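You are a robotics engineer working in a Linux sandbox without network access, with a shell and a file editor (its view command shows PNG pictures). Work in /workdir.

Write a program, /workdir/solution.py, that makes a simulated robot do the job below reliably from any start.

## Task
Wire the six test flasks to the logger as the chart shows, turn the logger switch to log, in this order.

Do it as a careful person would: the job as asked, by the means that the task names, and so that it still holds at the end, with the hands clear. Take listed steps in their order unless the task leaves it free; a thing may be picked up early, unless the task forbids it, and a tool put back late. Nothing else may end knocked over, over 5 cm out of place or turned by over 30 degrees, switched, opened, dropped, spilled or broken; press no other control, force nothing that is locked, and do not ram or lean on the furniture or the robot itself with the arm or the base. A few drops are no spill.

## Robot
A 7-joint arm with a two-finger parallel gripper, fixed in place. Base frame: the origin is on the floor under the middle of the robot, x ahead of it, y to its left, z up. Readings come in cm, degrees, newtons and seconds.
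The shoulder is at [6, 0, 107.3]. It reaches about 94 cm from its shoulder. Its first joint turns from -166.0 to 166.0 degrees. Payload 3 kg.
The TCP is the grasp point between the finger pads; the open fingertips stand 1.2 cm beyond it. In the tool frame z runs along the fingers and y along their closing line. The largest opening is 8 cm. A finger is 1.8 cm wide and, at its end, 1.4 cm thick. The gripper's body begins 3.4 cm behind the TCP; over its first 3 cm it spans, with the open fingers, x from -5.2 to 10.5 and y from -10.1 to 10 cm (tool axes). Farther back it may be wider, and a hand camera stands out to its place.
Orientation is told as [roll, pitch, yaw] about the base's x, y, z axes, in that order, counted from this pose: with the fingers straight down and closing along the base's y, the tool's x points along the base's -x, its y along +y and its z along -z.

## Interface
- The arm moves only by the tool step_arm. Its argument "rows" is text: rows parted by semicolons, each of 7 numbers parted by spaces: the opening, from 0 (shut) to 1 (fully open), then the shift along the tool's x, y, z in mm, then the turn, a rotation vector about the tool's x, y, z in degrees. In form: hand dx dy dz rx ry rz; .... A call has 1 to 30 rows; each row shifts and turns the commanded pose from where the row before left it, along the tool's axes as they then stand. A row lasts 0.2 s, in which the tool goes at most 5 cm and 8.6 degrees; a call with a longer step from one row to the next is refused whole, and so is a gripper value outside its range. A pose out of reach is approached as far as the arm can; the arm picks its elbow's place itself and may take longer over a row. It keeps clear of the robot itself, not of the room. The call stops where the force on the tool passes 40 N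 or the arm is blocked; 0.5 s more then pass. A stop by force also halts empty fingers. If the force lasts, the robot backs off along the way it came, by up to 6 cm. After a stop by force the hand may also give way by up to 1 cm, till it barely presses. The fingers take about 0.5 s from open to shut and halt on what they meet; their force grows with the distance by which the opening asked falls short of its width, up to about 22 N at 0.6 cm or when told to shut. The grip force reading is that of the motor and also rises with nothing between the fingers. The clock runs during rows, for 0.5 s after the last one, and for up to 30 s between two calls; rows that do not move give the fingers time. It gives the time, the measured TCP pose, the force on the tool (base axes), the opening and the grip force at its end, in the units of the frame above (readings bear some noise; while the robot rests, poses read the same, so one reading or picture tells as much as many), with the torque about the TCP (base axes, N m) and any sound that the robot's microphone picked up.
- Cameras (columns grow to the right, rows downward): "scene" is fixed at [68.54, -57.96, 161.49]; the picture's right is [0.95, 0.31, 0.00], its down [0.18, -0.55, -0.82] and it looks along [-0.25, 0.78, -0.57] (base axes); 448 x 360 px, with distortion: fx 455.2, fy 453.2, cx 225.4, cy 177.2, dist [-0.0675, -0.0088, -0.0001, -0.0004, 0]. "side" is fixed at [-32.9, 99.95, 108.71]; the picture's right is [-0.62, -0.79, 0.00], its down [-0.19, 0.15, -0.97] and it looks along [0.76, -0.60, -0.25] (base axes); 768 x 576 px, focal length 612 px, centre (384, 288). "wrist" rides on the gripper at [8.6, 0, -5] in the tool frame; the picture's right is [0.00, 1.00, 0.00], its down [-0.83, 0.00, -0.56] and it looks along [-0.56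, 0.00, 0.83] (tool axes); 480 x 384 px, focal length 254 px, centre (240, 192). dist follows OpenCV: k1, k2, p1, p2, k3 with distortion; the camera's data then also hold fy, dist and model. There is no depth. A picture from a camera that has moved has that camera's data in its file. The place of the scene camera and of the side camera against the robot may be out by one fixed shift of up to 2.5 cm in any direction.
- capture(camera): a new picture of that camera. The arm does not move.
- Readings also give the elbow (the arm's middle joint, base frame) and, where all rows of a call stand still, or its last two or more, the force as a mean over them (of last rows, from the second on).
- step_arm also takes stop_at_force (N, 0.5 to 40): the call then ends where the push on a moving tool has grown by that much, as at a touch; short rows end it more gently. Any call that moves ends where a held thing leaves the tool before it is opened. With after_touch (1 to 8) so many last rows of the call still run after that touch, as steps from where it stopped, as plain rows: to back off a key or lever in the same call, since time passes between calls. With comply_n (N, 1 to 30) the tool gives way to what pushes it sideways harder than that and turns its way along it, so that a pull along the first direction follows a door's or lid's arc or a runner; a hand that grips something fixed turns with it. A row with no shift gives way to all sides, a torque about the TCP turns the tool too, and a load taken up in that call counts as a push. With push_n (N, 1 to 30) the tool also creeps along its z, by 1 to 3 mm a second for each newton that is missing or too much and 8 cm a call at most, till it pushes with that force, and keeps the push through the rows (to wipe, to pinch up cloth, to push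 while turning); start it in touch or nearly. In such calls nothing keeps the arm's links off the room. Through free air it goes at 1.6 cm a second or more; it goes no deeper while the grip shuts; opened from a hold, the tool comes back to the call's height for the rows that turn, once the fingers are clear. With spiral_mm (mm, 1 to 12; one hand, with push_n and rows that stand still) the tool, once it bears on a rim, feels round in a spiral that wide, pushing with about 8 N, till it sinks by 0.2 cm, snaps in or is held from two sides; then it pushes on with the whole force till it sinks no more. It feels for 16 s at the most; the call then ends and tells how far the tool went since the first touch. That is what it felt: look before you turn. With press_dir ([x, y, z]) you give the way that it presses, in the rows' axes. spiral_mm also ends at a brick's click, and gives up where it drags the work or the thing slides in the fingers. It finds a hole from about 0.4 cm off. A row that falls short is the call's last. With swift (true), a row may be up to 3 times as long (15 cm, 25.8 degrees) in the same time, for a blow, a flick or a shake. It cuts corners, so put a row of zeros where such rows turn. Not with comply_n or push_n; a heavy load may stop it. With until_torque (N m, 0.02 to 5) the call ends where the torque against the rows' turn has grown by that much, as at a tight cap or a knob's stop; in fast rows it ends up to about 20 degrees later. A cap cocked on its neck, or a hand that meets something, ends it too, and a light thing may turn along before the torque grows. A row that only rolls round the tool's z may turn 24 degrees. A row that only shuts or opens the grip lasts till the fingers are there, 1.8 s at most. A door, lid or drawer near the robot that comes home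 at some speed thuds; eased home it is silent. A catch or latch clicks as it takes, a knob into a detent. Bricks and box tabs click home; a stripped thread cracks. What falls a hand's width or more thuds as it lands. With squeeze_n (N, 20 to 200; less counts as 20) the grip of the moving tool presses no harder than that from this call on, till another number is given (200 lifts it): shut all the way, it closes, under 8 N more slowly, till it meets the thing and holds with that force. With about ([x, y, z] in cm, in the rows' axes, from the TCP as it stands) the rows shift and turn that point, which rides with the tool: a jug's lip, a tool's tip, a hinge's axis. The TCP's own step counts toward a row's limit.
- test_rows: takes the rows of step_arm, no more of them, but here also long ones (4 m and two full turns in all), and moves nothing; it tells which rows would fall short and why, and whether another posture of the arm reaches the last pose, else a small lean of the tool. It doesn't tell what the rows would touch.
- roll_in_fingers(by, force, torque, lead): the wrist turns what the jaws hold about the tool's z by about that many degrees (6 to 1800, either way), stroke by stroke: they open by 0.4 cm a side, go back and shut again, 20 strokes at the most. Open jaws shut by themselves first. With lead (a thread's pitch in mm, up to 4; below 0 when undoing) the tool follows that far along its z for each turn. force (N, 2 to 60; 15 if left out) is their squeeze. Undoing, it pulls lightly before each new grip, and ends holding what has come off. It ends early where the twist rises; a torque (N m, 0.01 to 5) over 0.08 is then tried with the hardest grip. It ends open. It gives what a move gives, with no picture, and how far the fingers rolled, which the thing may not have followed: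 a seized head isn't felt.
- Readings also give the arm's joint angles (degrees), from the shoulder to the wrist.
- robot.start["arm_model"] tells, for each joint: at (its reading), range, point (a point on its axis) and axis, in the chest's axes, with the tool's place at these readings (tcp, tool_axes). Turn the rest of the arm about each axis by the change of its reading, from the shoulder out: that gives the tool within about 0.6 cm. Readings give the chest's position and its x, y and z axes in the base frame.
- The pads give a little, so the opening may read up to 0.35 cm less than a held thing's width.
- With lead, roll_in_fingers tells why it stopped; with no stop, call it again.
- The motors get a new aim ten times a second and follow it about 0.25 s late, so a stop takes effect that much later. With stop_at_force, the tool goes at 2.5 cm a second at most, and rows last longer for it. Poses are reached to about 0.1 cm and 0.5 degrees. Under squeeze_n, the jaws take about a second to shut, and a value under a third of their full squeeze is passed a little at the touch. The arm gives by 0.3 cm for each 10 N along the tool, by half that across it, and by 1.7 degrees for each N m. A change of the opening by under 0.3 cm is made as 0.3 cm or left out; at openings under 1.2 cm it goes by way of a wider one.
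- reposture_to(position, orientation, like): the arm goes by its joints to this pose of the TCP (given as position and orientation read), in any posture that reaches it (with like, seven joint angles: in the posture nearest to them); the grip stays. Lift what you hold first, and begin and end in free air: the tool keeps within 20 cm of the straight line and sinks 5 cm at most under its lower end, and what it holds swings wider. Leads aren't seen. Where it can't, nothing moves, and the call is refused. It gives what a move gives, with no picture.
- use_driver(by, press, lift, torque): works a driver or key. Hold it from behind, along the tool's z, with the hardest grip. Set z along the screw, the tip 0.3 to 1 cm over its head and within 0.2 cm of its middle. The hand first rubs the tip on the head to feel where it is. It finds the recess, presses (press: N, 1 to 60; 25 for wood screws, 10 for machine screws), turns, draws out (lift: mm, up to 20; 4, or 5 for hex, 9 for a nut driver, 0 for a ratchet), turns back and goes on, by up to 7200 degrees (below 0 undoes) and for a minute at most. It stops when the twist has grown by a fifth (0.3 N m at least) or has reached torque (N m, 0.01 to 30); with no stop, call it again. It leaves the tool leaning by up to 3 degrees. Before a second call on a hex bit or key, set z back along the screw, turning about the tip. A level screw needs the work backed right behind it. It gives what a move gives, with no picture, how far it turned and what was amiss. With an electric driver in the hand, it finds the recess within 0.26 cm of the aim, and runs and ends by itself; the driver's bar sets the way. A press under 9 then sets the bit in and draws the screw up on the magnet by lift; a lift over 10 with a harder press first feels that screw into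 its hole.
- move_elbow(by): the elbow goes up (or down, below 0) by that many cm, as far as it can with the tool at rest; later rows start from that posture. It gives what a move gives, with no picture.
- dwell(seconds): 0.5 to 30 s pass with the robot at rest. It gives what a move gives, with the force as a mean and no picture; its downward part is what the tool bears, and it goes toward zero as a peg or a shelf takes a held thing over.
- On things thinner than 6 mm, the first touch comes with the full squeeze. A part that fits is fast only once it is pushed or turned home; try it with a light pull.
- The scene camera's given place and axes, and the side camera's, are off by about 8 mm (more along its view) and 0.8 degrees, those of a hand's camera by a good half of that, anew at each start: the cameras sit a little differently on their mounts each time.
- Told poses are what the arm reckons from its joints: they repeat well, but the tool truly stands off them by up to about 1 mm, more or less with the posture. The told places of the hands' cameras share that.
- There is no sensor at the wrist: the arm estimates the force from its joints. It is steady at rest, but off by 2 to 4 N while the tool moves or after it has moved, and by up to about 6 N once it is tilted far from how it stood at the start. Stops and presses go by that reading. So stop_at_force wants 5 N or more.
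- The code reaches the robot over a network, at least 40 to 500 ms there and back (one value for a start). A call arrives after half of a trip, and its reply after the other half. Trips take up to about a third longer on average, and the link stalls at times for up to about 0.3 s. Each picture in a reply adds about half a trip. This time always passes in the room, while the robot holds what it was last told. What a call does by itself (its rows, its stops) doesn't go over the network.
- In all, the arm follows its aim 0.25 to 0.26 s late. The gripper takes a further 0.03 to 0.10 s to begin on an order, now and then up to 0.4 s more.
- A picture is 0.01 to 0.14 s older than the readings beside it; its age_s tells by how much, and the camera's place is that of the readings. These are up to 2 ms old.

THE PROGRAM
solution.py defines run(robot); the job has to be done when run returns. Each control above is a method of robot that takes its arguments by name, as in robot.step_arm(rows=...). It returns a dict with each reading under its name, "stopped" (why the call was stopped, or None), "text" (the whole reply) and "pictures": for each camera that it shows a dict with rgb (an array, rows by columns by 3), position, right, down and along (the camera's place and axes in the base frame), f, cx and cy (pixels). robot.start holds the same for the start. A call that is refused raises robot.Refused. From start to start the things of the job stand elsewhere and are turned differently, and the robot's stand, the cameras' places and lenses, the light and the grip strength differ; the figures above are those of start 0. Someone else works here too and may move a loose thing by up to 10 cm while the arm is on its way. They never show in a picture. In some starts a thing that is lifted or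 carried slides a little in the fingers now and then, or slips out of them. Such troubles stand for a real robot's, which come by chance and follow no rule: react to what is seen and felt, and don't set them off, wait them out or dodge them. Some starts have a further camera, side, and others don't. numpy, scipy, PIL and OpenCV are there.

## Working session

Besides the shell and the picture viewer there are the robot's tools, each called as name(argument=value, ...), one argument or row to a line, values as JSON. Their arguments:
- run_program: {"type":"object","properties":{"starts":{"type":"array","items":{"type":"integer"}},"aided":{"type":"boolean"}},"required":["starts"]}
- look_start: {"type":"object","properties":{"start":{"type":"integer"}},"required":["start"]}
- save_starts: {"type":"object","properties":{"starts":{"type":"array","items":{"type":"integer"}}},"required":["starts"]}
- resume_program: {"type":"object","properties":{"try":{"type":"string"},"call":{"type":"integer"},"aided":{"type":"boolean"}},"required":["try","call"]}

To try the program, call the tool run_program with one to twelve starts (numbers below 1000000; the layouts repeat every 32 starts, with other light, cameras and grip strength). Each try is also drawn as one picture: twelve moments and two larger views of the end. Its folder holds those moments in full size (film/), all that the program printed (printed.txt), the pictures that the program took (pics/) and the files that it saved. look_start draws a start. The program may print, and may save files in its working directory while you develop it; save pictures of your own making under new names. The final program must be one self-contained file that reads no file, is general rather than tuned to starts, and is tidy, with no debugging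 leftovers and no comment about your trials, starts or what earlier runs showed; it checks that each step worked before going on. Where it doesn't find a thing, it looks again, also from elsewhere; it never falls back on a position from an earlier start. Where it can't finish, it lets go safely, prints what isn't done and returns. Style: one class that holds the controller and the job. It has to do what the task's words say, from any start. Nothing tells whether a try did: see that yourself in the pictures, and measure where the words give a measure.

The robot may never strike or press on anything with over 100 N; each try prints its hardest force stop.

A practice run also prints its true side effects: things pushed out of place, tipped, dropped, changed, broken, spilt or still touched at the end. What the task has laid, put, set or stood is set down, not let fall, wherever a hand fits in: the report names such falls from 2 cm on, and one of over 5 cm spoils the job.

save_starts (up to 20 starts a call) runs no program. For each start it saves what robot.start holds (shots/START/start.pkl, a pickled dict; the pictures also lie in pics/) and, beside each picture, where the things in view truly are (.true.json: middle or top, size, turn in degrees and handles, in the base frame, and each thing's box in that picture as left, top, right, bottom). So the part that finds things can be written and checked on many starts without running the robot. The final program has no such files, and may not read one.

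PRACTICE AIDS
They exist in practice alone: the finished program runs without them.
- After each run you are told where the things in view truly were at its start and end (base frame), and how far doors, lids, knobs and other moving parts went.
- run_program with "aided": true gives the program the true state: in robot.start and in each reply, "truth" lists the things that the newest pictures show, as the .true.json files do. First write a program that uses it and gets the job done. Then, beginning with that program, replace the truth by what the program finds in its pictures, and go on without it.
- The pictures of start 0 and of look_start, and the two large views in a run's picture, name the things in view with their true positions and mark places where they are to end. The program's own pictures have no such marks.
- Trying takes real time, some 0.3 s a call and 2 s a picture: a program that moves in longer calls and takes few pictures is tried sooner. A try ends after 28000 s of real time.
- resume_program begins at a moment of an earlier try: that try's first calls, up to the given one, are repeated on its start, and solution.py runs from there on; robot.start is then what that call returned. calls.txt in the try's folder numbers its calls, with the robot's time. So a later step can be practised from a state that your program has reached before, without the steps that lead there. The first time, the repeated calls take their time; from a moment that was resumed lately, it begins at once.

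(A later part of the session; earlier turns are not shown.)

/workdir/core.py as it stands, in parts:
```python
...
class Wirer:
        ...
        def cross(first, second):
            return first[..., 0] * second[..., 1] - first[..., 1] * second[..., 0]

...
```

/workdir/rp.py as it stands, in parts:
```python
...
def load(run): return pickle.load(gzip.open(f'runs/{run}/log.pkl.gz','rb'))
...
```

```bash
cd /workdir && python3 - <<'E'
import glob,json,numpy as np
for d in ('026_start194','027_start777777'):
    print(d)
    ps=sorted(glob.glob(f'runs/{d}/pics/*_wrist.json'),key=lambda p:int(p.split('/')[-1].split('_')[0]))
    for p in ps:
        j=json.load(open(p))
        z=j['position'][2]-73
        if z<16: print('  ',p.split('/')[-1],np.round(j['position'],1),np.round(j['along'],2))
E
```

```text
026_start194
   006_wrist.json [47.2  9.8 88. ] [ 0.79 -0.   -0.61]
   027_wrist.json [44.2 15.  82.8] [ 0.7   0.16 -0.69]
   034_wrist.json [50.4 11.8 81.2] [ 0.72 -0.   -0.69]
   048_wrist.json [47.4 22.9 82.7] [ 0.72  0.04 -0.69]
   055_wrist.json [50.3 19.9 81.1] [ 0.72 -0.   -0.69]
   068_wrist.json [38.7 12.6 82.8] [ 0.72 -0.05 -0.69]
   075_wrist.json [50.3 16.  81.2] [ 0.72 -0.01 -0.69]
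   089_wrist.json [41.6  2.8 82.7] [ 0.72 -0.11 -0.69]
   097_wrist.json [49.9  7.9 81.1] [ 0.72 -0.   -0.69]
   110_wrist.json [47.7 -1.2 82.7] [ 0.71 -0.1  -0.7 ]
   117_wrist.json [50.3 -0.1 81.2] [ 0.72 -0.   -0.69]
   130_wrist.json [48.9  3.2 82.8] [ 0.72  0.09 -0.69]
   137_wrist.json [50.2  4.  81.2] [ 0.72 -0.01 -0.69]
   149_wrist.json [47.  41.3 82.8] [ 0.66  0.3  -0.69]
   167_wrist.json [40.9 51.9 82.7] [ 0.72 -0.03 -0.7 ]
   185_wrist.json [36.1 39.4 84.3] [ 0.46  0.33 -0.83]
   197_wrist.json [43.7 44.8 82.7] [ 0.7   0.16 -0.69]
   216_wrist.json [ 39.4 -22.   82.8] [ 0.55 -0.46 -0.69]
   235_wrist.json [ 44.6 -21.2  82.8] [ 0.68 -0.24 -0.69]
   252_wrist.json [ 52.7 -36.6  84.4] [ 0.55  0.11 -0.83]
   264_wrist.json [ 42.  -21.9  82.7] [ 0.72 -0.04 -0.69]
027_start777777
   006_wrist.json [29.8 43.8 87.9] [ 0.56  0.56 -0.61]
   028_wrist.json [37.2 39.3 82.7] [ 0.59  0.42 -0.69]
   035_wrist.json [39.  38.8 81.2] [ 0.51  0.51 -0.69]
   049_wrist.json [16.2 48.  82.6] [ 0.57  0.45 -0.69]
   056_wrist.json [24.8 52.9 81.2] [ 0.51  0.51 -0.69]
   070_wrist.json [32.5 33.1 82.6] [ 0.44  0.58 -0.69]
   077_wrist.json [33.3 44.5 81.2] [ 0.51  0.51 -0.69]
   086_wrist.json [33.4 44.5 81. ] [ 0.52  0.52 -0.68]
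   098_wrist.json [22.4 44.3 82.7] [ 0.4   0.6  -0.69]
   113_wrist.json [24.2 45.2 82.6] [ 0.56  0.46 -0.69]
   120_wrist.json [27.6 50.2 81.2] [ 0.51  0.51 -0.69]
   132_wrist.json [19.6 44.1 82.7] [ 0.4   0.6  -0.69]
   139_wrist.json [30.4 47.4 81.1] [ 0.51  0.51 -0.69]
   159_wrist.json [30.2 40.2 82.5] [ 0.57  0.44 -0.69]
   167_wrist.json [36.1 41.7 81.4] [ 0.51  0.51 -0.69]
   179_wrist.json [ 5.  63.2 82.7] [ 0.4   0.6  -0.69]
   196_wrist.json [ 2.2 62.  82.6] [ 0.21  0.69 -0.69]
   214_wrist.json [-2.9 73.3 80.2] [ 0.64  0.56 -0.52]
   232_wrist.json [52.6 20.3 82.6] [ 0.7   0.18 -0.69]
   249_wrist.json [54.9  9.3 82.6] [ 0.55  0.46 -0.69]
   266_wrist.json [50.5 20.6 82.6] [ 0.58  0.43 -0.69]
```

```bash
cd /workdir && python3 - <<'E'
import glob,json,numpy as np
for d in sorted(glob.glob('runs/02[67]_start*')):
    ps=sorted(glob.glob(f'{d}/pics/*_wrist.json'),key=lambda p:int(p.split('/')[-1].split('_')[0]))
    J=[json.load(open(p)) for p in ps]
    T=[]
    for j in J:
        r,dn,a=(np.array(j[k],float) for k in ('right','down','along'))
        x=-0.83*dn-0.56*a; z=-0.56*dn+0.83*a
        T.append((np.array(j['position'])-8.6*x+5*z,x,z,r))
    knob=T[-1]; X=-knob[1]*[1,1,0]; X/=np.linalg.norm(X); O=knob[0]-2*X-[0,0,23]; Y=np.cross([0,0,1],X)
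    s=''
    for p,x,z,r in T:
        q=p-O; q=np.array([q@X,q@Y,q[2]])
        socket=min(abs(q[2]-5),abs(q[2]-16))<0.75 and -6.3<q[0]<-4.2 and z@X>-0.2
        insp=abs(q[0]+5)<0.4 and min(abs(q[2]-14),abs(q[2]-25))<0.5 and z[2]<-0.999
        s+='I' if insp else 'S' if socket else 'h' if q[2]<13 and q[0]<-3 else '.'
    print(d[9:].ljust(12),'hovers',s.count('h'),'socket views',s.count('S'),'repeat',s.count('SS'),'inspects',s.count('I'),s.lstrip('.'))
E
```

```text
start185     hovers 18 socket views 12 repeat 0 inspects 3 hS.h.hS.h....h.hS.h....h.hS.hS.h.hS.hS.hS.hS.hS.hS.hSIII..
start186     hovers 14 socket views 12 repeat 0 inspects 3 h.......hS.hS.hS.hS.hS.h.hS.hS.hS.hS.hS.hS.hSIII..
start187     hovers 14 socket views 12 repeat 0 inspects 3 h.......hS.hS.hS.h.hS.hS.hS.hS.hS.hS.hS.hS.hSIII..
start189     hovers 14 socket views 13 repeat 0 inspects 3 hS.hS.hS.hS.hS.hS.h.hS.hS.hS.hS.hS.hS.hSIII..
start190     hovers 15 socket views 12 repeat 0 inspects 2 h.......hS.hS.hS.hS.h.hS.h.hS.hS.hS.hS.hS.hS.hSII...
start191     hovers 15 socket views 12 repeat 0 inspects 3 hS.h.hS.hS.h.hS.h.hS.hS.hS.hS.hS.hS.hS.hSIII..
start192     hovers 14 socket views 12 repeat 0 inspects 3 h.......hS.hS.h.hS.hS.hS.hS.hS.hS.hS.hS.hS.hSIII..
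start193     hovers 16 socket views 12 repeat 0 inspects 3 hS.hS.h.hS.h.h.hS.hS.hS.h.hS.hS.hS.hS.hS.hSIII..
start194     hovers 14 socket views 12 repeat 0 inspects 3 hS.hS.hS.hS.hS.hS.hS.hS.h.hS.hS.hS.h.hSIII..
start195     hovers 15 socket views 12 repeat 0 inspects 3 hS.hS.h....h.hS.hS.h.hS.hS.hS.hS.hS.hS.hS.hSIII..
start196     hovers 15 socket views 13 repeat 1 inspects 3 h.hS.hS.h.hS.hS.hS.hSS.h.hS.hS.hS.hS.hS.hSIII..
start198     hovers 15 socket views 13 repeat 1 inspects 3 h.hS.hS.h.hS.hS.hS.....h.hS.hS.hS.hS.hS.hS.hSSIII..
start1029    hovers 15 socket views 12 repeat 0 inspects 3 hS.hS.hS.h.hS.h.hS.hS.hS.hS.hS.h.hS.hS.hSIII..
start123461  hovers 13 socket views 11 repeat 0 inspects 3 hS.hS.hS.h.hS.hS.hS.hS.hS.h..hS.hS.hSIII..
start2044    hovers 15 socket views 12 repeat 0 inspects 3 h.......hS.h.hS.hS.hS.hS.hS.h.hS.hS.hS.hS.hS.hSIII..
start3015    hovers 13 socket views 12 repeat 0 inspects 3 hS.hS.h.hS.hS.hS.hS.hS.hS.hS.hS.hS.hSIII..
start4010    hovers 15 socket views 12 repeat 0 inspects 3 hS.h.hS.hS.h....h.hS.hS.hS.hS.hS.hS.hS.hS.hSIII..
start5003    hovers 13 socket views 12 repeat 0 inspects 3 hS.hS.hS.hS.hS.hS.hS.hS.hS.h.hS.hS.hSIII..
start6028    hovers 15 socket views 12 repeat 0 inspects 3 h.......hS.hS.hS.h.hS.hS.h.hS.hS.hS.hS.hS.hS.hSIII..
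start654332  hovers 14 socket views 12 repeat 0 inspects 3 h.......hS.hS.hS.hS.hS.hS.h.hS.hS.hS.hS.hS.hSIII..
start7021    hovers 13 socket views 12 repeat 0 inspects 3 hS.hS.hS.hS.hS.h.hS.hS.hS.hS.hS.hS.hSIII..
start777777  hovers 14 socket views 13 repeat 1 inspects 3 h.......hS.hS.hSS.h.hS.hS.....hS.hS.hS.hS.hS.hS.hSIII..
start8009    hovers 13 socket views 12 repeat 0 inspects 3 h.......hS.hS.hS.hS.hS.hS.hS.hS.hS.hS.hS.hSIII..
start90008   hovers 14 socket views 12 repeat 0 inspects 2 hS.hS.h.hS.hS.h.hS.hS.hS.hS.hS.hS.hS.hSII...
```

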